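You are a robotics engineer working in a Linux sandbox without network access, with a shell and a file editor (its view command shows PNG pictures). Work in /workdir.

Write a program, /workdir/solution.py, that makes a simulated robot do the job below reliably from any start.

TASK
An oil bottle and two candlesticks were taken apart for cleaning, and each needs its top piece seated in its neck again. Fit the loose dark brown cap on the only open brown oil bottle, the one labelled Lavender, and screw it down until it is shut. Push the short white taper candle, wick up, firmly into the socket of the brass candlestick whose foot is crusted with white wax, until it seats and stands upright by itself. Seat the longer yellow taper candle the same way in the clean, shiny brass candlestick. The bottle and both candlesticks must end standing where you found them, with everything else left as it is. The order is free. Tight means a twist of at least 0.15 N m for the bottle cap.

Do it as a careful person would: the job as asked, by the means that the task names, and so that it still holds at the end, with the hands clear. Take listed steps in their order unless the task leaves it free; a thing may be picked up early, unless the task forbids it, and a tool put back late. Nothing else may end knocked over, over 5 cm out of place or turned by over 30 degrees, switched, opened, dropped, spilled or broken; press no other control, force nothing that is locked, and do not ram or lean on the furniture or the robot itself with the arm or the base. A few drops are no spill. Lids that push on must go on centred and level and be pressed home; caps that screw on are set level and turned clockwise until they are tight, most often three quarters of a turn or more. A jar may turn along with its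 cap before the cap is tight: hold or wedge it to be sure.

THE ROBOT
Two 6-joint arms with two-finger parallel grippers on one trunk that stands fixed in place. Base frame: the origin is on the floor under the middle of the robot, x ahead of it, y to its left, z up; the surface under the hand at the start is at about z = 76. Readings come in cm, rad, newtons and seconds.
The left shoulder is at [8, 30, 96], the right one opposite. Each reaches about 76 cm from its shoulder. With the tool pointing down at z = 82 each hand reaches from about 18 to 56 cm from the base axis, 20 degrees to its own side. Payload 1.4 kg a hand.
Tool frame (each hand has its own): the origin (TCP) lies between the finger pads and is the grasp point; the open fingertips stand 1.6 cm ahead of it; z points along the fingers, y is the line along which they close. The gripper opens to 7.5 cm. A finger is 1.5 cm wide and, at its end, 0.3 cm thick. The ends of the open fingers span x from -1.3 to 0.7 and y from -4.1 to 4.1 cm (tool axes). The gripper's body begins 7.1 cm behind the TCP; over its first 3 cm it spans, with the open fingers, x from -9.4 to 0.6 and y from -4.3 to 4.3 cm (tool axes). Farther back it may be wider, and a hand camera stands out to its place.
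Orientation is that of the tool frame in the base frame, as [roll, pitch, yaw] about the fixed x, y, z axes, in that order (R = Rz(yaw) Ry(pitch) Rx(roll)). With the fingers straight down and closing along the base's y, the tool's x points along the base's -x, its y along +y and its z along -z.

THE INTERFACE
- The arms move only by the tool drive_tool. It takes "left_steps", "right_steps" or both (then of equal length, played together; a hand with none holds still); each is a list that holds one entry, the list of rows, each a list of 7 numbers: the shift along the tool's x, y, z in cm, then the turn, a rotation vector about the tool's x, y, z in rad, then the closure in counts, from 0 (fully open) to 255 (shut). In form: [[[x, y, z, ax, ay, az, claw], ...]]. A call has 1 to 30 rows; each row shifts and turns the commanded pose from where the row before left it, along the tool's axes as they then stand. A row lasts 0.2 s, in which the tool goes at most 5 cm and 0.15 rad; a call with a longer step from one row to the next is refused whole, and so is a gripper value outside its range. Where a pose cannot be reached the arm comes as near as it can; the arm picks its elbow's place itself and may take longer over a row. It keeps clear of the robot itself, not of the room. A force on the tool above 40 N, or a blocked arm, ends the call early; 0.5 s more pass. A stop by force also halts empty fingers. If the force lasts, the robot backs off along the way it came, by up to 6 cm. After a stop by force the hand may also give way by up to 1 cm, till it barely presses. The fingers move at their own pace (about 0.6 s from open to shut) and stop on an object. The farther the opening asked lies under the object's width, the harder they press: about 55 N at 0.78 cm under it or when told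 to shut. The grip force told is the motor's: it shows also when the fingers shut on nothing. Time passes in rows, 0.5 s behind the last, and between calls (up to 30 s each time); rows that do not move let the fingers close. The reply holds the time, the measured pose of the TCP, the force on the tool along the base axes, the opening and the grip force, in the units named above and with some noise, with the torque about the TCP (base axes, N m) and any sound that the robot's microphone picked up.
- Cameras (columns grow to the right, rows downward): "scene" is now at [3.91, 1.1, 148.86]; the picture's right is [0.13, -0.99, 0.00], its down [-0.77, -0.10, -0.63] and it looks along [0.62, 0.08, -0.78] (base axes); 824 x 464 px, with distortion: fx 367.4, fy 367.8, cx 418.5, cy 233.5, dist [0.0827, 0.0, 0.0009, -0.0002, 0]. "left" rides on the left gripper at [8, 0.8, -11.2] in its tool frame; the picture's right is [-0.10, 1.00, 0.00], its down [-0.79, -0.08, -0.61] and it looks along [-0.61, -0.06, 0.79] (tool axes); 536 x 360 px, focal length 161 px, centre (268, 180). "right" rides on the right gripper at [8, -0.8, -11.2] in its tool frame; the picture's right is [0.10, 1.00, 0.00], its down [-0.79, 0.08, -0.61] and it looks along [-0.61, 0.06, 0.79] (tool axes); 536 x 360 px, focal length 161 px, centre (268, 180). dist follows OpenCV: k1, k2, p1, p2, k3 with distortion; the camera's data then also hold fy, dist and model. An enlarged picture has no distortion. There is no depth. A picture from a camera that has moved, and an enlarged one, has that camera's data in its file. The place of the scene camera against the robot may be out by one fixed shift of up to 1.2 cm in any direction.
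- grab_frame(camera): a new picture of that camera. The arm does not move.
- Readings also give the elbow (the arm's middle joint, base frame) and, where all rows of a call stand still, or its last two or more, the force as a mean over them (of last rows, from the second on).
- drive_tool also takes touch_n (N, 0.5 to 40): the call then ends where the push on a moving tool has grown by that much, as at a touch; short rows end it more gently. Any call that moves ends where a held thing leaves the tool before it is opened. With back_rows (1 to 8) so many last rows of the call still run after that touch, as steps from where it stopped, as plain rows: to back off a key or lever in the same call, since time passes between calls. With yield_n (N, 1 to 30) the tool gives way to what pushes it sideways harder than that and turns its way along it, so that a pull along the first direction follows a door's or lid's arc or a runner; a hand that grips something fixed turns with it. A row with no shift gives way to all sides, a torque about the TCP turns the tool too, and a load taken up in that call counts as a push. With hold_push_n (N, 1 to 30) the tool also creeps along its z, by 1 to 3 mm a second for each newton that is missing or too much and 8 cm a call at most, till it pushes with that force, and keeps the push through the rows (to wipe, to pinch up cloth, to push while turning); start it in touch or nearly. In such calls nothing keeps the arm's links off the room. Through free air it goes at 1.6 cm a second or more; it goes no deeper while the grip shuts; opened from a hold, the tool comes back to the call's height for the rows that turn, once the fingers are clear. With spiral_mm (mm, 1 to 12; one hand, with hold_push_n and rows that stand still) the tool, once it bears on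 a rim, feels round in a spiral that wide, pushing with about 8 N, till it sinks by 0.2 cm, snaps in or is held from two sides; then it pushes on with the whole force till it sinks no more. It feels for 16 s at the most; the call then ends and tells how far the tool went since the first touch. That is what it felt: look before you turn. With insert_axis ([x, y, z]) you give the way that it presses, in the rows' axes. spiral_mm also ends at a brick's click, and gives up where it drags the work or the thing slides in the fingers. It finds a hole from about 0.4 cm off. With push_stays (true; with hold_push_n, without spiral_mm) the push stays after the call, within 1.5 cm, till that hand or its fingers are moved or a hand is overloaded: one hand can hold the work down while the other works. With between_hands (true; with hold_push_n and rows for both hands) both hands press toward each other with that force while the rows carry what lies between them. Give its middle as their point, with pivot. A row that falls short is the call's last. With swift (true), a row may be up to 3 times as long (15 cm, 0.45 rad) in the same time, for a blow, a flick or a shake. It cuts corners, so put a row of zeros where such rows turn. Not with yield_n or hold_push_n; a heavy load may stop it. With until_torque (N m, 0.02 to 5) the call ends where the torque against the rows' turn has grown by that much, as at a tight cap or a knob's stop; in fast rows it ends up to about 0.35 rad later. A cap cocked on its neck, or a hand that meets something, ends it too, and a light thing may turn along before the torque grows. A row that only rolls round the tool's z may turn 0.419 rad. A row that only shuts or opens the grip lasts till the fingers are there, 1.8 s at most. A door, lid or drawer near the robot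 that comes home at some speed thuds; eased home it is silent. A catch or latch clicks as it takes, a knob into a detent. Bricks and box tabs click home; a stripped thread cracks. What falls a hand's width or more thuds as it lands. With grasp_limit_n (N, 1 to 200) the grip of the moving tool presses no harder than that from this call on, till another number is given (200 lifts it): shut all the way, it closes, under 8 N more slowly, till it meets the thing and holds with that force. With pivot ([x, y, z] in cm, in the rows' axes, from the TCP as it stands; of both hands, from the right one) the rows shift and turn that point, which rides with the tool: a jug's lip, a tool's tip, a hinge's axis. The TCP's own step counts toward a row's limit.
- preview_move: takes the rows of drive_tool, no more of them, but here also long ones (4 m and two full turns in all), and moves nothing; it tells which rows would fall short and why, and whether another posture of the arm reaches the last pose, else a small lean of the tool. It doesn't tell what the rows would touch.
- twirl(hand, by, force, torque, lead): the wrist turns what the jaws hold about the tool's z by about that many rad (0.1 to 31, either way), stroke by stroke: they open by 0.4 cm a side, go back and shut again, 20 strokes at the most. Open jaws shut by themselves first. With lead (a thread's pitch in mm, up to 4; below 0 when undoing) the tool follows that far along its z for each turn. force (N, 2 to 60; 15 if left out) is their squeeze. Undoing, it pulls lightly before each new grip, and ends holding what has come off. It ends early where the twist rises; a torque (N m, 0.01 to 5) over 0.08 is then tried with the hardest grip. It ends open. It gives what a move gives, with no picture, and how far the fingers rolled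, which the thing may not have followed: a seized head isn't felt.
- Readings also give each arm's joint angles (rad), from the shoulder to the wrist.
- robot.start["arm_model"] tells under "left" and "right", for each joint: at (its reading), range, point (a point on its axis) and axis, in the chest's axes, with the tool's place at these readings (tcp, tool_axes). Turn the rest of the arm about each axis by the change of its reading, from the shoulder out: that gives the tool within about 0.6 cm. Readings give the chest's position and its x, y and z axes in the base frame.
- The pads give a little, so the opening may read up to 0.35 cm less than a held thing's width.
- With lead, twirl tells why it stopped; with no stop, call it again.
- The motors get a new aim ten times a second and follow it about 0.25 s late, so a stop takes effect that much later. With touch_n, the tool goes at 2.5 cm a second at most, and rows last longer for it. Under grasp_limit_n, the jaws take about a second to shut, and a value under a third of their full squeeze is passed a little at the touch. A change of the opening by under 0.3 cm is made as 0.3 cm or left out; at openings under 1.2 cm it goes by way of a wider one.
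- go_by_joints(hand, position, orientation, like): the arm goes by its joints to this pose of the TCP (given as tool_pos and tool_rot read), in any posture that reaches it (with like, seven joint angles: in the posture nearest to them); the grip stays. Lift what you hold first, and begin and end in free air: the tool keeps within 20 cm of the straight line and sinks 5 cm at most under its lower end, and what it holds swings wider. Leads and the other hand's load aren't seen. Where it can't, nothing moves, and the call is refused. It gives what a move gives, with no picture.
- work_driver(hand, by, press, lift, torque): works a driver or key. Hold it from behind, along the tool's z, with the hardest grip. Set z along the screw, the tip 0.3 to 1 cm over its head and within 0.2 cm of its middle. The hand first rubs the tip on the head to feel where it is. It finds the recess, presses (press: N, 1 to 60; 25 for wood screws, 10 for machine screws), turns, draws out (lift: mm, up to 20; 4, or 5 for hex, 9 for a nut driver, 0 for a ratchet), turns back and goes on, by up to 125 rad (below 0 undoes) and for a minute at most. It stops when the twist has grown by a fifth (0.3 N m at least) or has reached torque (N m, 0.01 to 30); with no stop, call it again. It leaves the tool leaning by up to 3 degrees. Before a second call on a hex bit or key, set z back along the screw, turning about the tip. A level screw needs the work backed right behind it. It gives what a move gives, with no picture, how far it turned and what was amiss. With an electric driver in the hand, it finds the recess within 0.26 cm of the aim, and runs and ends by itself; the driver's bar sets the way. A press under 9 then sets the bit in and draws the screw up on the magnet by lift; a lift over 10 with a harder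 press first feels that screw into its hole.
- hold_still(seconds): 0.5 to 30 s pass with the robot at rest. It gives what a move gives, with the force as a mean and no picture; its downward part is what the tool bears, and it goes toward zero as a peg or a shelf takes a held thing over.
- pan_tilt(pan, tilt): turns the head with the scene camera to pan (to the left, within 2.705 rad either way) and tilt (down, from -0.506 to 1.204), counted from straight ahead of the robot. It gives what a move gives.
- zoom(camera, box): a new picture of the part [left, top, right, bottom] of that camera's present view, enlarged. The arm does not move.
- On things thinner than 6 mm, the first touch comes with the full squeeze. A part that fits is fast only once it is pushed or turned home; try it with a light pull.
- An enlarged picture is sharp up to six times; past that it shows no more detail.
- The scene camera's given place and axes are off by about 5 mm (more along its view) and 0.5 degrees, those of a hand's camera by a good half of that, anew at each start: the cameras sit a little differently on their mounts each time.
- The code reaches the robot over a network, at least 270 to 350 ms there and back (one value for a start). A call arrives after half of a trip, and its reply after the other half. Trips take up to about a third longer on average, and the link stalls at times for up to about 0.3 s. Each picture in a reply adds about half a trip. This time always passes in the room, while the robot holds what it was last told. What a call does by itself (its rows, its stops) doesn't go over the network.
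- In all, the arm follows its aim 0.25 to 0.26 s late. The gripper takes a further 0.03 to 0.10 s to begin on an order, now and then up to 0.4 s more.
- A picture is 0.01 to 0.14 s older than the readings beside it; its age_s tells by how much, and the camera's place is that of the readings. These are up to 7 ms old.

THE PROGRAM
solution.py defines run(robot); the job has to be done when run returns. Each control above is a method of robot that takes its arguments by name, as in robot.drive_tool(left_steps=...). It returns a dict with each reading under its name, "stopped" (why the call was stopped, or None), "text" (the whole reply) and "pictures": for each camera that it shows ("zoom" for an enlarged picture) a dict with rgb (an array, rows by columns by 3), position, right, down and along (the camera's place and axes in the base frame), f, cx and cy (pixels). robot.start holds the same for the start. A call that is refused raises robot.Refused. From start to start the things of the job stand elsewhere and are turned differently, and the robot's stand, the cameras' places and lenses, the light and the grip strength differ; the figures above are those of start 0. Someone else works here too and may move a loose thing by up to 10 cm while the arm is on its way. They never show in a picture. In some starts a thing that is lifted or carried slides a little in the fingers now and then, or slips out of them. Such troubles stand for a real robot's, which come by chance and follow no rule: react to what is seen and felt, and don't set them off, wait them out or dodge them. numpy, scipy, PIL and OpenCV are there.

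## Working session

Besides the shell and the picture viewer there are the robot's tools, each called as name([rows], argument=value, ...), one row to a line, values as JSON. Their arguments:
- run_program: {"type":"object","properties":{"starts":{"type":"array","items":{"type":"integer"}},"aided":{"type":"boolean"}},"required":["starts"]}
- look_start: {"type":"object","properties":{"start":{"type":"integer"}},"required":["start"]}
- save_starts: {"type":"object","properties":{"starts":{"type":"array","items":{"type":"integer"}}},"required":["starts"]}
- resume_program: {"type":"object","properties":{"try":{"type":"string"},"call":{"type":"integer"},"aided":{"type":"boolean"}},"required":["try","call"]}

Start 0 reads:
time_s: 0.0
left_tool_pos: [39.76, 30.07, 88.46]
left_tool_rot: [-3.134, 0.002, -3.142]
left_force: [-0.1, 0.4, 0.3]
left_torque: [0.0, -0.02, 0.02]
left_gripper_width: 7.5
left_finger_force: 0.0
left_joint angles: [-0.005, 0.468, 0.0, 1.628, 1.044, 1.564, -0.005]
left_elbow: [19.92, 30.1, 119.6]
right_tool_pos: [39.79, -30.01, 88.43]
right_tool_rot: [3.136, 0.003, -3.14]
right_force: [0.0, 0.0, 0.0]
right_torque: [0.0, 0.0, 0.03]
right_gripper_width: 7.5
right_finger_force: 0.1
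right_joint angles: [-0.002, 0.468, 0.0, 1.628, 1.042, 1.566, -0.003]
right_elbow: [19.89, -29.99, 119.6]
chest position: [0.01, 0.01, 96.01]
chest axes: [[1.0, 0.0, 0.0], [0.0, 1.0, 0.0], [0.0, 0.0, 1.0]]
head pan, tilt: [0.129, 0.892]
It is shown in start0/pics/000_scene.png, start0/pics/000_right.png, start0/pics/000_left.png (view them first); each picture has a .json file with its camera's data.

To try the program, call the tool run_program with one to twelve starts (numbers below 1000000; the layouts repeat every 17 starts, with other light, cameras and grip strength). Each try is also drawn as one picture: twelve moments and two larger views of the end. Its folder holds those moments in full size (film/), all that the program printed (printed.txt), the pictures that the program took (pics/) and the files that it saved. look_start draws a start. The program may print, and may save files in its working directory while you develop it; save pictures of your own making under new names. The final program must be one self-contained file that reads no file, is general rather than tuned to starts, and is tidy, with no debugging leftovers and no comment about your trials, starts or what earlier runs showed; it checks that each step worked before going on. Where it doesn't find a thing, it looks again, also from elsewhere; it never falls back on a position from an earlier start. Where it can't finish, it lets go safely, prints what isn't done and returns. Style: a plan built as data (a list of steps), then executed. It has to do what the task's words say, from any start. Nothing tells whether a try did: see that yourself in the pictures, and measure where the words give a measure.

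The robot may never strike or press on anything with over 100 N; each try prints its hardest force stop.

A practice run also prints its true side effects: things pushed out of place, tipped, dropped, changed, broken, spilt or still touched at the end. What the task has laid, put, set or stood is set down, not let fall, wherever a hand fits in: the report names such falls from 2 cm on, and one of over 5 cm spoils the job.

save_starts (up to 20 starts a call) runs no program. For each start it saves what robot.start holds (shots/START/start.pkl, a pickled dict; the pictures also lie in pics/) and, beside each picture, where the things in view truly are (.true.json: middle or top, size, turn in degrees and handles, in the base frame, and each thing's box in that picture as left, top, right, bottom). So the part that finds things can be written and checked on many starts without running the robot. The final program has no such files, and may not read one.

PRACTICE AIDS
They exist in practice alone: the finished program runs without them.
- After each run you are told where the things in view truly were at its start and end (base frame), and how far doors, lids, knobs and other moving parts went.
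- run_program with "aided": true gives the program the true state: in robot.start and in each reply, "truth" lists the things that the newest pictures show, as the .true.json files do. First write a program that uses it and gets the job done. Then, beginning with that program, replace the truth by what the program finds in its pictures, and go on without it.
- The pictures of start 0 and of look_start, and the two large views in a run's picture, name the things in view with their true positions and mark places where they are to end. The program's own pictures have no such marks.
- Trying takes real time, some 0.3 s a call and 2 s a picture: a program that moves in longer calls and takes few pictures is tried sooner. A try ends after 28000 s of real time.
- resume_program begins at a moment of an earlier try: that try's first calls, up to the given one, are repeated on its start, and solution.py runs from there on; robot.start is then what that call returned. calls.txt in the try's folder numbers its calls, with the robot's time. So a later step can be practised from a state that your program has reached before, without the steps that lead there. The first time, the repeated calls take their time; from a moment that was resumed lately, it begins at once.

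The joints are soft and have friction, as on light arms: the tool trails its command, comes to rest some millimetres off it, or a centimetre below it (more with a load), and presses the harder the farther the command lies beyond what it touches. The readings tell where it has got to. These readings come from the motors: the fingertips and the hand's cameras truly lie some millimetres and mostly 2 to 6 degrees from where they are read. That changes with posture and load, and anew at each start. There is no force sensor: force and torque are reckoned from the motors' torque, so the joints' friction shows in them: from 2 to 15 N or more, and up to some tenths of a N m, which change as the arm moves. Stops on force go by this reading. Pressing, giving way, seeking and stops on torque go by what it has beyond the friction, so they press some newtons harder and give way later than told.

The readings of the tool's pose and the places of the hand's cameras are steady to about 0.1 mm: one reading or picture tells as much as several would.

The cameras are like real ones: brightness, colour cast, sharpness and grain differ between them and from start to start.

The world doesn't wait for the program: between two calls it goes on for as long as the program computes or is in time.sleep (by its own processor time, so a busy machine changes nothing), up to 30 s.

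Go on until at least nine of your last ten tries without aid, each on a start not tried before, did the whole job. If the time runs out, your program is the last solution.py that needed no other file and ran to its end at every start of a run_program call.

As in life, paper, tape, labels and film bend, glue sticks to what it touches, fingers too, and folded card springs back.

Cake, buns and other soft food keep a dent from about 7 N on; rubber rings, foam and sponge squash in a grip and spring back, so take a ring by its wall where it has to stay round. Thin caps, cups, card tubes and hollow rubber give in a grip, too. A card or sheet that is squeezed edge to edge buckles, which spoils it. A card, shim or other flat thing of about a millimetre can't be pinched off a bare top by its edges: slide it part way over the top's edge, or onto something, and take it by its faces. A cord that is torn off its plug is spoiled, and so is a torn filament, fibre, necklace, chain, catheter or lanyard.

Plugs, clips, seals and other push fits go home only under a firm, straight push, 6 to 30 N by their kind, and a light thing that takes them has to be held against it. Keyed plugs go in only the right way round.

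```bash
cd /workdir; ls -laR . | head -50; cat start0/pics/*.json; python3 -c "import sys, numpy, scipy, cv2, PIL; print(sys.version, numpy.__version__, scipy.__version__, cv2.__version__, PIL.__version__)"; nproc; free -g
```

```text
.:
total 16
drwxr-xr-x  4 agent agent 4096 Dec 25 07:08 .
drwxr-xr-x 22 root  root  4096 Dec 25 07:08 ..
drwxr-xr-x  2 agent agent 4096 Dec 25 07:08 pics
drwxr-xr-x  3 agent agent 4096 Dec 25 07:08 start0

./pics:
total 8
drwxr-xr-x 2 agent agent 4096 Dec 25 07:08 .
drwxr-xr-x 4 agent agent 4096 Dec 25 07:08 ..

./start0:
total 12
drwxr-xr-x 3 agent agent 4096 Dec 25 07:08 .
drwxr-xr-x 4 agent agent 4096 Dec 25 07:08 ..
drwxr-xr-x 2 agent agent 4096 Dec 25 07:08 pics

./start0/pics:
total 1136
drwxr-xr-x 2 agent agent   4096 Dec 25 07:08 .
drwxr-xr-x 3 agent agent   4096 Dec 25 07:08 ..
-rw-r--r-- 1 agent agent    194 Jan  1  1970 000_left.json
-rw-r--r-- 1 agent agent 292951 Jan  1  1970 000_left.png
-rw-r--r-- 1 agent agent    195 Jan  1  1970 000_right.json
-rw-r--r-- 1 agent agent 277603 Jan  1  1970 000_right.png
-rw-r--r-- 1 agent agent    268 Jan  1  1970 000_scene.json
-rw-r--r-- 1 agent agent 568554 Jan  1  1970 000_scene.png
{"position": [31.77, 30.88, 99.59], "right": [0.097, 0.9953, -0.007], "down": [0.7864, -0.0724, 0.6135], "along": [0.6101, -0.065, -0.7897], "f": 161.1, "cx": 268.0, "cy": 180.0, "age_s": 0.021}{"position": [31.76, -30.91, 99.61], "right": [-0.1005, 0.9949, 0.0046], "down": [0.7855, 0.0765, 0.614], "along": [0.6106, 0.0654, -0.7892], "f": 161.1, "cx": 268.0, "cy": 180.0, "age_s": 0.023}{"position": [3.91, 1.1, 148.86], "right": [0.1291, -0.9916, 0.0], "down": [-0.7714, -0.1005, -0.6284], "along": [0.6231, 0.0811, -0.7779], "f": 367.4, "cx": 418.5, "cy": 233.5, "fy": 367.8, "dist": [0.0827, 0.0, 0.0009, -0.0002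, 0], "model": "radial", "age_s": 0.027}3.13.15 (main, Aug  5 2026, 12:25:43) [GCC 15.3.0] 2.3.5 1.16.1 4.12.0 12.3.0
2
               total        used        free      shared  buff/cache   available
Mem:               3           0           3           0           0           3
Swap:              0           0           0
```

View /workdir/start0/pics/000_scene.png

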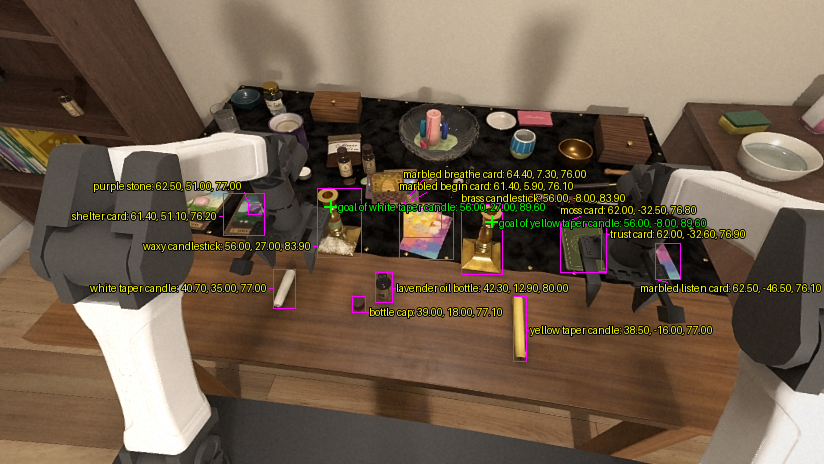

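View /workdir/start0/pics/000_right.png

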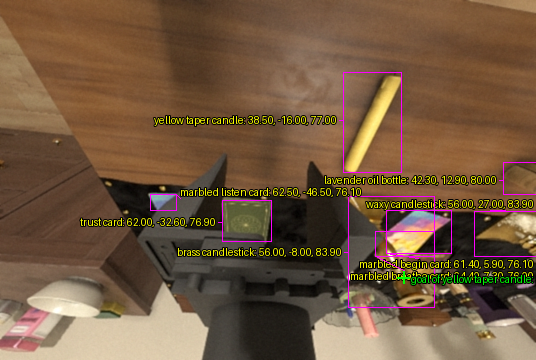

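View /workdir/start0/pics/000_left.png

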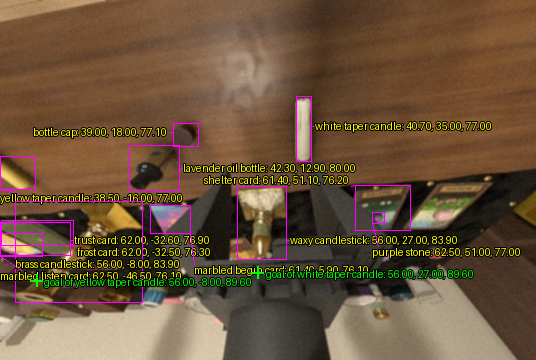

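save_starts(starts=[0,1,2,3,4,5,6,7,8,9,10,11,12,13,14,15,16])

```text
shots/0: start.pkl, pics/000_scene.true.json, pics/000_right.true.json, pics/000_left.true.json
shots/1: start.pkl, pics/000_scene.true.json, pics/000_right.true.json, pics/000_left.true.json
shots/2: start.pkl, pics/000_scene.true.json, pics/000_right.true.json, pics/000_left.true.json
shots/3: start.pkl, pics/000_scene.true.json, pics/000_right.true.json, pics/000_left.true.json
shots/4: start.pkl, pics/000_scene.true.json, pics/000_right.true.json, pics/000_left.true.json
shots/5: start.pkl, pics/000_scene.true.json, pics/000_right.true.json, pics/000_left.true.json
shots/6: start.pkl, pics/000_scene.true.json, pics/000_right.true.json, pics/000_left.true.json
shots/7: start.pkl, pics/000_scene.true.json, pics/000_right.true.json, pics/000_left.true.json
shots/8: start.pkl, pics/000_scene.true.json, pics/000_right.true.json, pics/000_left.true.json
shots/9: start.pkl, pics/000_scene.true.json, pics/000_right.true.json, pics/000_left.true.json
shots/10: start.pkl, pics/000_scene.true.json, pics/000_right.true.json, pics/000_left.true.json
shots/11: start.pkl, pics/000_scene.true.json, pics/000_right.true.json, pics/000_left.true.json
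shots/12: start.pkl, pics/000_scene.true.json, pics/000_right.true.json, pics/000_left.true.json
shots/13: start.pkl, pics/000_scene.true.json, pics/000_right.true.json, pics/000_left.true.json
shots/14: start.pkl, pics/000_scene.true.json, pics/000_right.true.json, pics/000_left.true.json
shots/15: start.pkl, pics/000_scene.true.json, pics/000_right.true.json, pics/000_left.true.json
shots/16: start.pkl, pics/000_scene.true.json, pics/000_right.true.json, pics/000_left.true.json
```

```bash
cd /workdir; ls -R shots/0; cat shots/0/pics/000_scene.true.json; echo; python3 -c "
import pickle
d=pickle.load(open('shots/0/start.pkl','rb'))
for k,v in d.items():
    if k=='pictures':
        for c,p in v.items(): print(c,{a:(b if a!='rgb' else b.shape) for a,b in p.items()})
    else: print(k,repr(v))
"
```

```text
shots/0:
pics
start.pkl

shots/0/pics:
000_left.json
000_left.png
000_left.true.json
000_right.json
000_right.png
000_right.true.json
000_scene.json
000_scene.png
000_scene.true.json
{"time_s": 0.0, "things": [{"name": "lavender oil bottle", "centre": [42.3, 12.9, 80.0], "size": [3.4, 3.4, 8.0], "yaw": 140.0, "tilt": 0, "foot_top_z": [76.0, 84.0], "box": [375, 272, 392, 302]}, {"name": "white taper candle", "centre": [40.7, 35.0, 77.0], "size": [2.1, 2.0, 8.5], "yaw": -90.0, "tilt": 91, "foot_top_z": [75.9, 78.0], "box": [273, 269, 295, 308]}, {"name": "waxy candlestick socket", "top": [56.0, 27.0, 89.6], "size": [2.3, 2.3], "yaw": -89.0}, {"name": "yellow taper candle", "centre": [38.5, -16.0, 77.0], "size": [2.1, 2.0, 13.0], "yaw": -90.0, "tilt": 91, "foot_top_z": [75.9, 78.0], "box": [513, 296, 526, 361]}, {"name": "brass candlestick socket", "top": [56.0, -8.0, 89.6], "size": [2.3, 2.3], "yaw": -97.0}, {"name": "bottle cap", "centre": [39.0, 18.0, 77.1], "size":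 [2.7, 2.7, 2.2], "yaw": -90.0, "tilt": 0, "foot_top_z": [76.0, 78.2], "box": [352, 296, 365, 312]}, {"name": "waxy candlestick", "centre": [56.0, 27.0, 83.9], "size": [9.1, 9.1, 15.8], "yaw": -90.0, "tilt": 0, "foot_top_z": [76.0, 91.8], "box": [317, 188, 361, 257]}, {"name": "trust card", "centre": [62.0, -32.6, 76.9], "corners": [[69.2, -37.3, 76.9], [69.0, -27.6, 76.9], [54.8, -27.9, 76.8], [55.0, -37.5, 76.8]], "top_z": 76.9, "own_corners": [[54.8, -27.9, 76.8], [55.0, -37.5, 76.8], [69.2, -37.3, 76.9], [69.0, -27.6, 76.9]], "lies_open": 1.0, "box": [560, 221, 606, 272]}, {"name": "moss card", "centre": [62.0, -32.5, 76.8], "corners": [[69.2, -37.2, 76.8], [69.0, -27.5, 76.8], [54.8, -27.8, 76.8], [55.0, -37.5, 76.8]], "top_z": 76.9, "own_corners": [[54.8, -27.8, 76.8], [55.0, -37.5, 76.8], [69.2, -37.2, 76.8], [69.0, -27.5, 76.8]], "lies_open": 1.0, "box": [560, 224, 601, 272]}, {"name": "frost card", "centre": [62.0, -32.5, 76.3], "corners": [[69.2, -37.2, 76.2], [69.0, -27.5, 76.2], [54.8, -27.7, 76.2], [55.0, -37.4, 76.2]], "top_z": 76.3, "own_corners": [[54.8, -27.7, 76.2], [55.0, -37.4, 76.2], [69.2, -37.2, 76.2], [69.0, -27.5, 76.2]], "lies_open": 1.0}, {"name": "brass candlestick", "centre": [56.0, -8.0, 83.9], "size": [9.1, 9.1, 15.8], "yaw": -90.0, "tilt": 0, "foot_top_z": [76.0, 91.8], "box": [461, 204, 502, 274]}, {"name": "marbled listen card", "centre": [62.5, -46.5, 76.1], "corners": [[70.1, -50.6, 76.0], [69.1, -40.9, 76.0], [54.9, -42.4, 76.0], [55.9, -52.1, 76.0]], "top_z": 76.1, "own_corners": [[54.9, -42.4, 76.0], [55.9, -52.1, 76.0], [70.1, -50.6, 76.0], [69.1, -40.9, 76.0]], "lies_open": 1.0, "box": [655, 243, 680, 279]}, {"name": "shelter card", "centre": [61.4, 51.1, 76.2], "corners": [[68.8, 46.7, 76.1], [68.2, 56.4, 76.1], [54.0, 55.5, 76.1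], [54.6, 45.8, 76.1]], "top_z": 76.2, "own_corners": [[54.0, 55.5, 76.1], [54.6, 45.8, 76.1], [68.8, 46.7, 76.1], [68.2, 56.4, 76.1]], "lies_open": 1.0, "box": [223, 193, 264, 235]}, {"name": "purple stone", "centre": [62.5, 51.0, 77.0], "size": [3.2, 2.4, 1.7], "yaw": 145.0, "tilt": 0, "foot_top_z": [76.2, 77.9], "box": [248, 203, 261, 214]}, {"name": "marbled begin card", "centre": [61.4, 5.9, 76.1], "corners": [[69.3, 9.1, 76.1], [55.5, 12.1, 76.0], [53.4, 2.6, 76.0], [67.3, -0.4, 76.0]], "top_z": 76.1, "own_corners": [[55.5, 12.1, 76.0], [53.4, 2.6, 76.0], [67.3, -0.4, 76.0], [69.3, 9.1, 76.1]], "lies_open": 1.0, "box": [399, 208, 453, 259]}, {"name": "marbled breathe card", "centre": [64.4, 7.3, 76.0], "corners": [[72.1, 3.5, 76.0], [70.7, 13.1, 76.0], [56.7, 11.1, 76.0], [58.1, 1.5, 76.0]], "top_z": 76.1, "own_corners": [[56.7, 11.1, 76.0], [58.1, 1.5, 76.0], [72.1, 3.5, 76.0], [70.7, 13.1, 76.0]], "lies_open": 1.0, "box": [403, 203, 441, 237]}]}
stopped None
text 'time_s: 0.0\nleft_tool_pos: [39.76, 30.07, 88.46]\nleft_tool_rot: [-3.134, 0.002, -3.142]\nleft_force: [-0.1, 0.4, 0.3]\nleft_torque: [0.0, -0.02, 0.02]\nleft_gripper_width: 7.5\nleft_finger_force: 0.0\nleft_joint angles: [-0.005, 0.468, 0.0, 1.628, 1.044, 1.564, -0.005]\nleft_elbow: [19.92, 30.1, 119.6]\nright_tool_pos: [39.79, -30.01, 88.43]\nright_tool_rot: [3.136, 0.003, -3.14]\nright_force: [0.0, 0.0, 0.0]\nright_torque: [0.0, 0.0, 0.03]\nright_gripper_width: 7.5\nright_finger_force: 0.1\nright_joint angles: [-0.002, 0.468, 0.0, 1.628, 1.042, 1.566, -0.003]\nright_elbow: [19.89, -29.99, 119.6]\nchest position: [0.01, 0.01, 96.01]\nchest axes: [[1.0, 0.0, 0.0], [0.0, 1.0, 0.0], [0.0, 0.0, 1.0]]\nhead pan, tilt: [0.129, 0.892]'
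time_s 0.0
left_tool_pos [39.76, 30.07, 88.46]
left_tool_rot [-3.134, 0.002, -3.142]
left_force [-0.1, 0.4, 0.3]
left_torque [0.0, -0.02, 0.02]
left_gripper_width 7.5
left_finger_force 0.0
left_joint angles [-0.005, 0.468, 0.0, 1.628, 1.044, 1.564, -0.005]
left_elbow [19.92, 30.1, 119.6]
right_tool_pos [39.79, -30.01, 88.43]
right_tool_rot [3.136, 0.003, -3.14]
right_force [0.0, 0.0, 0.0]
right_torque [0.0, 0.0, 0.03]
right_gripper_width 7.5
right_finger_force 0.1
right_joint angles [-0.002, 0.468, 0.0, 1.628, 1.042, 1.566, -0.003]
right_elbow [19.89, -29.99, 119.6]
chest position [0.01, 0.01, 96.01]
chest axes [[1.0, 0.0, 0.0], [0.0, 1.0, 0.0], [0.0, 0.0, 1.0]]
head pan, tilt [0.129, 0.892]
scene {'position': array([  3.91,   1.1 , 148.86]), 'right': array([ 0.1291, -0.9916,  0.    ]), 'down': array([-0.7714, -0.1005, -0.6284]), 'along': array([ 0.6231,  0.0811, -0.7779]), 'f': 367.4, 'cx': 418.5, 'cy': 233.5, 'fy': 367.8, 'dist': array([ 0.0827,  0.    ,  0.0009, -0.0002,  0.    ]), 'model': 'radial', 'age_s': 0.027, 'rgb': (464, 824, 3)}
right {'position': array([ 31.76, -30.91,  99.61]), 'right': array([-0.1005,  0.9949,  0.0046]), 'down': array([0.7855, 0.0765, 0.614 ]), 'along': array([ 0.6106,  0.0654, -0.7892]), 'f': 161.1, 'cx': 268.0, 'cy': 180.0, 'age_s': 0.023, 'rgb': (360, 536, 3)}
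left {'position': array([31.77, 30.88, 99.59]), 'right': array([ 0.097 ,  0.9953, -0.007 ]), 'down': array([ 0.7864, -0.0724,  0.6135]), 'along': array([ 0.6101, -0.065 , -0.7897]), 'f': 161.1, 'cx': 268.0, 'cy': 180.0, 'age_s': 0.021, 'rgb': (360, 536, 3)}
arm_model {'left': {'at': [-0.00489, 0.46722, 0.0, 1.62857, 1.04371, 1.56399, -0.00541], 'range': [[-2.58309, 3.01942], [-1.53589, 2.05949], [0.0, 0.0], [0.03491, 3.05433], [-1.53589, 1.53589], [0.03491, 3.10669], [-2.05949, 2.05949]], 'point': [[6.0, 30.0, -4.09], [8.0, 30.01, 0.0], [8.0, 30.01, 0.0], [19.89, 30.07, 23.57], [44.1, 30.19, 16.48], [48.06, 30.21, 9.09], [44.12, 30.16, 5.55]], 'axis': [[0.0, 0.0, -1.0], [-0.0049, 1.0, 0.0], [0.0, 0.0, 0.0], [-0.0049, 1.0, 0.0], [-0.0049, 1.0, 0.0], [1.0, 0.0049, 0.0021], [-0.0021, 0.0067, 1.0]], 'slides': [False, False, False, False, False, False, False], 'tcp': [39.75, 30.08, -7.55], 'tool_axes': [[-1.0, 0.0004, -0.0021], [0.0004, 1.0, -0.0067], [0.0021, -0.0067, -1.0]]}, 'right': {'at': [-0.00209, 0.4681, 0.0, 1.62822, 1.04249, 1.56556, -0.00419], 'range': [[-2.58309, 3.01942], [-1.53589, 2.05949], [0.0, 0.0], [0.03491, 3.05433], [-1.53589, 1.53589], [0.03491, 3.10669], [-2.05949, 2.05949]], 'point': [[6.0, -30.0, -4.09], [8.0, -30.0, 0.0], [8.0, -30.0, 0.0], [19.91, -30.03, 23.56], [44.11, -30.08, 16.46], [48.09, -30.09, 9.07], [44.15, -30.06, 5.53]], 'axis': [[0.0, 0.0, 1.0], [0.0021, 1.0, 0.0], [0.0, 0.0, 0.0], [0.0021, 1.0, 0.0], [0.0021, 1.0, 0.0], [-1.0, 0.0021, -0.0029], [0.0029, 0.0053, -1.0]], 'slides': [False, False, False, False, False, False, False], 'tcp': [39.79, -30.0, -7.58], 'tool_axes': [[-1.0, -0.0021, -0.003], [-0.0021, 1.0, 0.0053], [0.0029, 0.0053, -1.0]]}}
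```

View /workdir/shots/0/pics/000_scene.png

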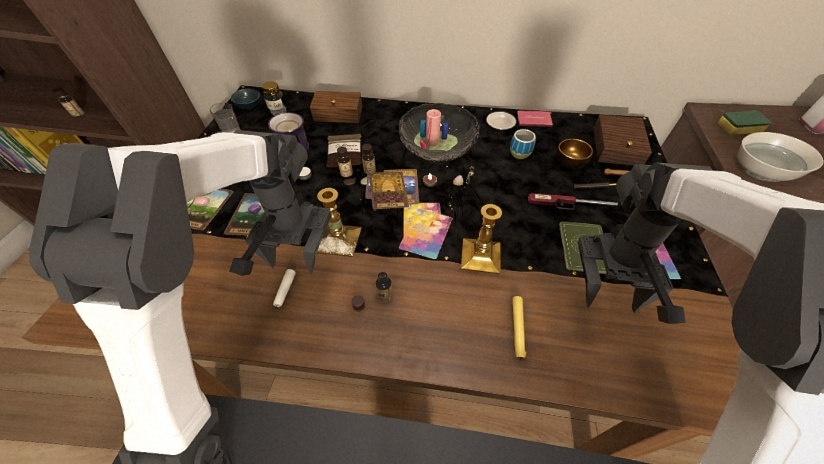

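```bash
cd /workdir; mkdir -p view; python3 -c "
import json, numpy as np, pickle
from PIL import Image, ImageDraw
names=['lavender oil bottle','bottle cap','white taper candle','yellow taper candle','waxy candlestick','brass candlestick']
for s in range(17):
    T={}
    for c in ['left','right','scene']:
        for t in json.load(open(f'shots/{s}/pics/000_{c}.true.json'))['things']: T[t['name']]=t
    d=pickle.load(open(f'shots/{s}/start.pkl','rb'))
    print(s,d['left_tool_pos'],d['right_tool_pos'],d['head pan, tilt'],d['pictures']['scene']['position'],d['pictures']['scene']['f'],d['pictures']['left']['f'], d['chest position'])
    for n in names:
        t=T.get(n)
        print('   ',n,t and (t['centre'],t['size'],t['yaw'],t['tilt'],t['foot_top_z']))
for k in range(3):
    im=Image.new('RGB',(824*2,464*3))
    for i in range(6):
        s=k*6+i
        if s>16: break
        a=Image.open(f'shots/{s}/pics/000_scene.png').convert('RGB'); ImageDraw.Draw(a).text((5,5),str(s),fill=(255,255,0))
        im.paste(a,((i%2)*824,(i//2)*464))
    im.save(f'view/all{k}.png')
"
```

```text
0 [39.76, 30.07, 88.46] [39.79, -30.01, 88.43] [0.129, 0.892] [  3.91   1.1  148.86] 367.4 161.1 [0.01, 0.01, 96.01]
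    lavender oil bottle ([42.3, 12.9, 80.0], [3.4, 3.4, 8.0], 140.0, 0, [76.0, 84.0])
    bottle cap ([39.0, 18.0, 77.1], [2.7, 2.7, 2.2], -90.0, 0, [76.0, 78.2])
    white taper candle ([40.7, 35.0, 77.0], [2.1, 2.0, 8.5], -90.0, 91, [75.9, 78.0])
    yellow taper candle ([38.5, -16.0, 77.0], [2.1, 2.0, 13.0], -90.0, 91, [75.9, 78.0])
    waxy candlestick ([56.0, 27.0, 83.9], [9.1, 9.1, 15.8], -90.0, 0, [76.0, 91.8])
    brass candlestick ([56.0, -8.0, 83.9], [9.1, 9.1, 15.8], -90.0, 0, [76.0, 91.8])
1 [39.75, 30.12, 88.58] [39.47, -30.09, 88.47] [0.021, 0.784] [  4.64   0.2  149.81] 291.4 161.1 [-0.0, 0.01, 96.0]
    lavender oil bottle ([51.3, 6.5, 80.0], [3.4, 3.4, 8.0], -6.0, 0, [76.0, 84.0])
    bottle cap ([49.0, 13.0, 77.1], [2.7, 2.7, 2.2], -90.0, 0, [76.0, 78.2])
    white taper candle ([50.7, 30.0, 77.0], [2.1, 2.0, 8.5], -90.0, 91, [75.9, 78.0])
    yellow taper candle ([48.5, -21.0, 77.0], [2.1, 2.0, 13.0], -90.0, 91, [75.9, 78.0])
    waxy candlestick ([66.0, 22.0, 83.9], [9.1, 9.1, 15.8], -90.0, 0, [76.0, 91.8])
    brass candlestick ([66.0, -13.0, 83.9], [9.1, 9.1, 15.8], -90.0, 0, [76.0, 91.8])
2 [39.7, 30.31, 88.65] [39.42, -30.22, 88.47] [-0.178, 0.831] [  4.22  -1.59 149.39] 341.7 161.1 [-0.01, -0.0, 95.99]
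    lavender oil bottle ([51.3, 5.2, 80.0], [3.4, 3.4, 8.0], 54.0, 0, [76.0, 84.0])
    bottle cap ([44.0, 13.0, 77.1], [2.7, 2.7, 2.2], -90.0, 0, [76.0, 78.2])
    white taper candle ([45.7, 30.0, 77.0], [2.1, 2.0, 8.5], -90.0, 91, [75.9, 78.0])
    yellow taper candle ([43.5, -21.0, 77.0], [2.1, 2.0, 13.0], -90.0, 91, [75.9, 78.0])
    waxy candlestick ([61.0, 22.0, 83.9], [9.1, 9.1, 15.8], -90.0, 0, [76.0, 91.8])
    brass candlestick ([61.0, -13.0, 83.9], [9.1, 9.1, 15.8], -90.0, 0, [76.0, 91.8])
3 [39.78, 30.27, 88.54] [39.71, -30.26, 88.46] [0.141, 1.079] [  2.51   1.01 147.37] 307.6 161.1 [0.01, 0.01, 96.0]
    lavender oil bottle ([46.9, 9.0, 80.0], [3.4, 3.4, 8.0], 117.0, 0, [76.0, 84.0])
    bottle cap ([39.0, 13.0, 77.1], [2.7, 2.7, 2.2], -90.0, 0, [76.0, 78.2])
    white taper candle ([40.7, 30.0, 77.0], [2.1, 2.0, 8.5], -90.0, 91, [75.9, 78.0])
    yellow taper candle ([38.5, -21.0, 77.0], [2.1, 2.0, 13.0], -90.0, 91, [75.9, 78.0])
    waxy candlestick ([56.0, 22.0, 83.9], [9.1, 9.1, 15.8], -90.0, 0, [76.0, 91.8])
    brass candlestick ([56.0, -13.0, 83.9], [9.1, 9.1, 15.8], -90.0, 0, [76.0, 91.8])
4 [39.43, 29.79, 88.62] [39.61, -30.05, 88.41] [0.066, 0.843] [  4.27   0.6  149.28] 291.4 161.1 [-0.0, -0.02, 96.0]
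    lavender oil bottle ([42.8, 1.6, 80.0], [3.4, 3.4, 8.0], -8.0, 0, [76.0, 84.0])
    bottle cap ([39.0, 13.0, 77.1], [2.7, 2.7, 2.2], -90.0, 0, [76.0, 78.2])
    white taper candle ([40.7, 30.0, 77.0], [2.1, 2.0, 8.5], -90.0, 91, [75.9, 78.0])
    yellow taper candle ([38.5, -21.0, 77.0], [2.1, 2.0, 13.0], -90.0, 91, [75.9, 78.0])
    waxy candlestick ([56.0, 22.0, 83.9], [9.1, 9.1, 15.8], -90.0, 0, [76.0, 91.8])
    brass candlestick ([56.0, -13.0, 83.9], [9.1, 9.1, 15.8], -90.0, 0, [76.0, 91.8])
5 [39.8, 30.22, 88.56] [39.47, -29.97, 88.49] [0.276, 1.011] [  2.84   2.1  147.89] 304.3 161.1 [0.0, -0.01, 96.0]
    lavender oil bottle ([47.8, 1.0, 80.0], [3.4, 3.4, 8.0], -134.0, 0, [76.0, 84.0])
    bottle cap ([44.0, 8.0, 77.1], [2.7, 2.7, 2.2], -90.0, 0, [76.0, 78.2])
    white taper candle ([45.7, 25.0, 77.0], [2.1, 2.0, 8.5], -90.0, 91, [75.9, 78.0])
    yellow taper candle ([43.5, -26.0, 77.0], [2.1, 2.0, 13.0], -90.0, 91, [75.9, 78.0])
    waxy candlestick ([61.0, 17.0, 83.9], [9.1, 9.1, 15.8], -90.0, 0, [76.0, 91.8])
    brass candlestick ([61.0, -18.0, 83.9], [9.1, 9.1, 15.8], -90.0, 0, [76.0, 91.8])
6 [39.76, 29.93, 88.48] [39.71, -30.01, 88.4] [-0.147, 0.902] [  3.82  -1.24 148.77] 302.0 161.1 [-0.01, 0.0, 96.0]
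    lavender oil bottle ([50.4, 4.6, 80.0], [3.4, 3.4, 8.0], -53.0, 0, [76.0, 84.0])
    bottle cap ([44.0, 8.0, 77.1], [2.7, 2.7, 2.2], -90.0, 0, [76.0, 78.2])
    white taper candle ([45.7, 25.0, 77.0], [2.1, 2.0, 8.5], -90.0, 91, [75.9, 78.0])
    yellow taper candle ([43.5, -26.0, 77.0], [2.1, 2.0, 13.0], -90.0, 91, [75.9, 78.0])
    waxy candlestick ([61.0, 17.0, 83.9], [9.1, 9.1, 15.8], -90.0, 0, [76.0, 91.8])
    brass candlestick ([61.0, -18.0, 83.9], [9.1, 9.1, 15.8], -90.0, 0, [76.0, 91.8])
7 [39.71, 29.99, 88.47] [39.89, -30.26, 88.43] [0.073, 0.878] [  4.05   0.64 148.98] 347.6 161.1 [-0.0, -0.02, 96.0]
    lavender oil bottle ([60.1, 8.3, 80.0], [3.4, 3.4, 8.0], -8.0, 0, [76.0, 84.0])
    bottle cap ([49.0, 13.0, 77.1], [2.7, 2.7, 2.2], -90.0, 0, [76.0, 78.2])
    white taper candle ([50.7, 30.0, 77.0], [2.1, 2.0, 8.5], -90.0, 91, [75.9, 78.0])
    yellow taper candle ([48.5, -21.0, 77.0], [2.1, 2.0, 13.0], -90.0, 91, [75.9, 78.0])
    waxy candlestick ([66.0, 22.0, 83.9], [9.1, 9.1, 15.8], -90.0, 0, [76.0, 91.8])
    brass candlestick ([66.0, -13.0, 83.9], [9.1, 9.1, 15.8], -90.0, 0, [76.0, 91.8])
8 [39.71, 29.98, 88.55] [39.73, -29.97, 88.47] [0.017, 1.04] [2.8900e+00 1.3000e-01 1.4767e+02] 285.9 161.1 [-0.01, 0.0, 96.0]
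    lavender oil bottle ([44.8, -3.1, 80.0], [3.4, 3.4, 8.0], -21.0, 0, [76.0, 84.0])
    bottle cap ([39.0, 13.0, 77.1], [2.7, 2.7, 2.2], -90.0, 0, [76.0, 78.2])
    white taper candle ([40.7, 30.0, 77.0], [2.1, 2.0, 8.5], -90.0, 91, [75.9, 78.0])
    yellow taper candle ([38.5, -21.0, 77.0], [2.1, 2.0, 13.0], -90.0, 91, [75.9, 78.0])
    waxy candlestick ([56.0, 22.0, 83.9], [9.1, 9.1, 15.8], -90.0, 0, [76.0, 91.8])
    brass candlestick ([56.0, -13.0, 83.9], [9.1, 9.1, 15.8], -90.0, 0, [76.0, 91.8])
9 [39.76, 29.97, 88.52] [39.73, -30.19, 88.42] [0.244, 1.026] [  2.77   1.84 147.76] 325.4 161.1 [-0.01, -0.0, 96.0]
    lavender oil bottle ([50.9, 1.2, 80.0], [3.4, 3.4, 8.0], -73.0, 0, [76.0, 84.0])
    bottle cap ([39.0, 13.0, 77.1], [2.7, 2.7, 2.2], -90.0, 0, [76.0, 78.2])
    white taper candle ([40.7, 30.0, 77.0], [2.1, 2.0, 8.5], -90.0, 91, [75.9, 78.0])
    yellow taper candle ([38.5, -21.0, 77.0], [2.1, 2.0, 13.0], -90.0, 91, [75.9, 78.0])
    waxy candlestick ([56.0, 22.0, 83.9], [9.1, 9.1, 15.8], -90.0, 0, [76.0, 91.8])
    brass candlestick ([56.0, -13.0, 83.9], [9.1, 9.1, 15.8], -90.0, 0, [76.0, 91.8])
10 [39.79, 30.16, 88.57] [39.74, -30.0, 88.42] [-0.091, 1.066] [  2.65  -0.66 147.46] 344.5 161.1 [-0.01, -0.0, 95.99]
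    lavender oil bottle ([42.1, -7.8, 80.0], [3.4, 3.4, 8.0], -35.0, 0, [76.0, 84.0])
    bottle cap ([39.0, 8.0, 77.1], [2.7, 2.7, 2.2], -90.0, 0, [76.0, 78.2])
    white taper candle ([40.7, 25.0, 77.0], [2.1, 2.0, 8.5], -90.0, 91, [75.9, 78.0])
    yellow taper candle ([38.5, -26.0, 77.0], [2.1, 2.0, 13.0], -90.0, 91, [75.9, 78.0])
    waxy candlestick ([56.0, 17.0, 83.9], [9.1, 9.1, 15.8], -90.0, 0, [76.0, 91.8])
    brass candlestick ([56.0, -18.0, 83.9], [9.1, 9.1, 15.8], -90.0, 0, [76.0, 91.8])
11 [39.74, 29.88, 88.6] [39.78, -29.93, 88.41] [-0.098, 0.885] [  3.98  -0.85 148.91] 264.0 161.1 [-0.01, 0.01, 96.0]
    lavender oil bottle ([45.8, 2.7, 80.0], [3.4, 3.4, 8.0], 159.0, 0, [76.0, 84.0])
    bottle cap ([44.0, 8.0, 77.1], [2.7, 2.7, 2.2], -90.0, 0, [76.0, 78.2])
    white taper candle ([45.7, 25.0, 77.0], [2.1, 2.0, 8.5], -90.0, 91, [75.9, 78.0])
    yellow taper candle ([43.5, -26.0, 77.0], [2.1, 2.0, 13.0], -90.0, 91, [75.9, 78.0])
    waxy candlestick ([61.0, 17.0, 83.9], [9.1, 9.1, 15.8], -90.0, 0, [76.0, 91.8])
    brass candlestick ([61.0, -18.0, 83.9], [9.1, 9.1, 15.8], -90.0, 0, [76.0, 91.8])
12 [39.72, 29.94, 88.46] [39.66, -30.02, 88.41] [-0.232, 1.009] [  2.93  -1.78 147.9 ] 285.8 161.1 [0.01, 0.01, 96.01]
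    lavender oil bottle ([45.3, 10.9, 80.0], [3.4, 3.4, 8.0], -37.0, 0, [76.0, 84.0])
    bottle cap ([44.0, 18.0, 77.1], [2.7, 2.7, 2.2], -90.0, 0, [76.0, 78.2])
    white taper candle ([45.7, 35.0, 77.0], [2.1, 2.0, 8.5], -90.0, 91, [75.9, 78.0])
    yellow taper candle ([43.5, -16.0, 77.0], [2.1, 2.0, 13.0], -90.0, 91, [75.9, 78.0])
    waxy candlestick ([61.0, 27.0, 83.9], [9.1, 9.1, 15.8], -90.0, 0, [76.0, 91.8])
    brass candlestick ([61.0, -8.0, 83.9], [9.1, 9.1, 15.8], -90.0, 0, [76.0, 91.8])
13 [39.79, 29.83, 88.58] [39.8, -30.34, 88.49] [0.08, 0.939] [  3.62   0.65 148.46] 346.5 161.1 [0.0, 0.01, 96.0]
    lavender oil bottle ([49.4, 7.1, 80.0], [3.4, 3.4, 8.0], -166.0, 0, [76.0, 84.0])
    bottle cap ([44.0, 13.0, 77.1], [2.7, 2.7, 2.2], -90.0, 0, [76.0, 78.2])
    white taper candle ([45.7, 30.0, 77.0], [2.1, 2.0, 8.5], -90.0, 91, [75.9, 78.0])
    yellow taper candle ([43.5, -21.0, 77.0], [2.1, 2.0, 13.0], -90.0, 91, [75.9, 78.0])
    waxy candlestick ([61.0, 22.0, 83.9], [9.1, 9.1, 15.8], -90.0, 0, [76.0, 91.8])
    brass candlestick ([61.0, -13.0, 83.9], [9.1, 9.1, 15.8], -90.0, 0, [76.0, 91.8])
14 [39.83, 29.94, 88.51] [39.72, -30.05, 88.4] [-0.278, 0.991] [  2.97  -2.15 148.03] 266.4 161.1 [0.02, 0.01, 95.99]
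    lavender oil bottle ([47.6, -4.9, 80.0], [3.4, 3.4, 8.0], -12.0, 0, [76.0, 84.0])
    bottle cap ([44.0, 8.0, 77.1], [2.7, 2.7, 2.2], -90.0, 0, [76.0, 78.2])
    white taper candle ([45.7, 25.0, 77.0], [2.1, 2.0, 8.5], -90.0, 91, [75.9, 78.0])
    yellow taper candle ([43.5, -26.0, 77.0], [2.1, 2.0, 13.0], -90.0, 91, [75.9, 78.0])
    waxy candlestick ([61.0, 17.0, 83.9], [9.1, 9.1, 15.8], -90.0, 0, [76.0, 91.8])
    brass candlestick ([61.0, -18.0, 83.9], [9.1, 9.1, 15.8], -90.0, 0, [76.0, 91.8])
15 [39.71, 30.12, 89.03] [39.85, -30.09, 88.75] [0.01, 0.784] [4.6400e+00 9.0000e-02 1.4982e+02] 276.5 161.1 [-0.01, -0.0, 96.0]
    lavender oil bottle ([51.7, -3.5, 80.0], [3.4, 3.4, 8.0], -14.0, 0, [76.0, 84.0])
    bottle cap ([44.0, 8.0, 77.1], [2.7, 2.7, 2.2], -90.0, 0, [76.0, 78.2])
    white taper candle ([45.7, 25.0, 77.0], [2.1, 2.0, 8.5], -90.0, 91, [75.9, 78.0])
    yellow taper candle ([43.5, -26.0, 77.0], [2.1, 2.0, 13.0], -90.0, 91, [75.9, 78.0])
    waxy candlestick ([61.0, 17.0, 83.9], [9.1, 9.1, 15.8], -90.0, 0, [76.0, 91.8])
    brass candlestick ([61.0, -18.0, 83.9], [9.1, 9.1, 15.8], -90.0, 0, [76.0, 91.8])
16 [39.77, 30.11, 88.97] [39.78, -30.01, 88.56] [0.489, 1.004] [  2.28   3.65 147.94] 325.9 161.1 [0.02, 0.0, 95.99]
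    lavender oil bottle ([51.3, 4.9, 80.0], [3.4, 3.4, 8.0], 105.0, 0, [76.0, 84.0])
    bottle cap ([44.0, 18.0, 77.1], [2.7, 2.7, 2.2], -90.0, 0, [76.0, 78.2])
    white taper candle ([45.7, 35.0, 77.0], [2.1, 2.0, 8.5], -90.0, 91, [75.9, 78.0])
    yellow taper candle ([43.5, -16.0, 77.0], [2.1, 2.0, 13.0], -90.0, 91, [75.9, 78.0])
    waxy candlestick ([61.0, 27.0, 83.9], [9.1, 9.1, 15.8], -90.0, 0, [76.0, 91.8])
    brass candlestick ([61.0, -8.0, 83.9], [9.1, 9.1, 15.8], -90.0, 0, [76.0, 91.8])
```

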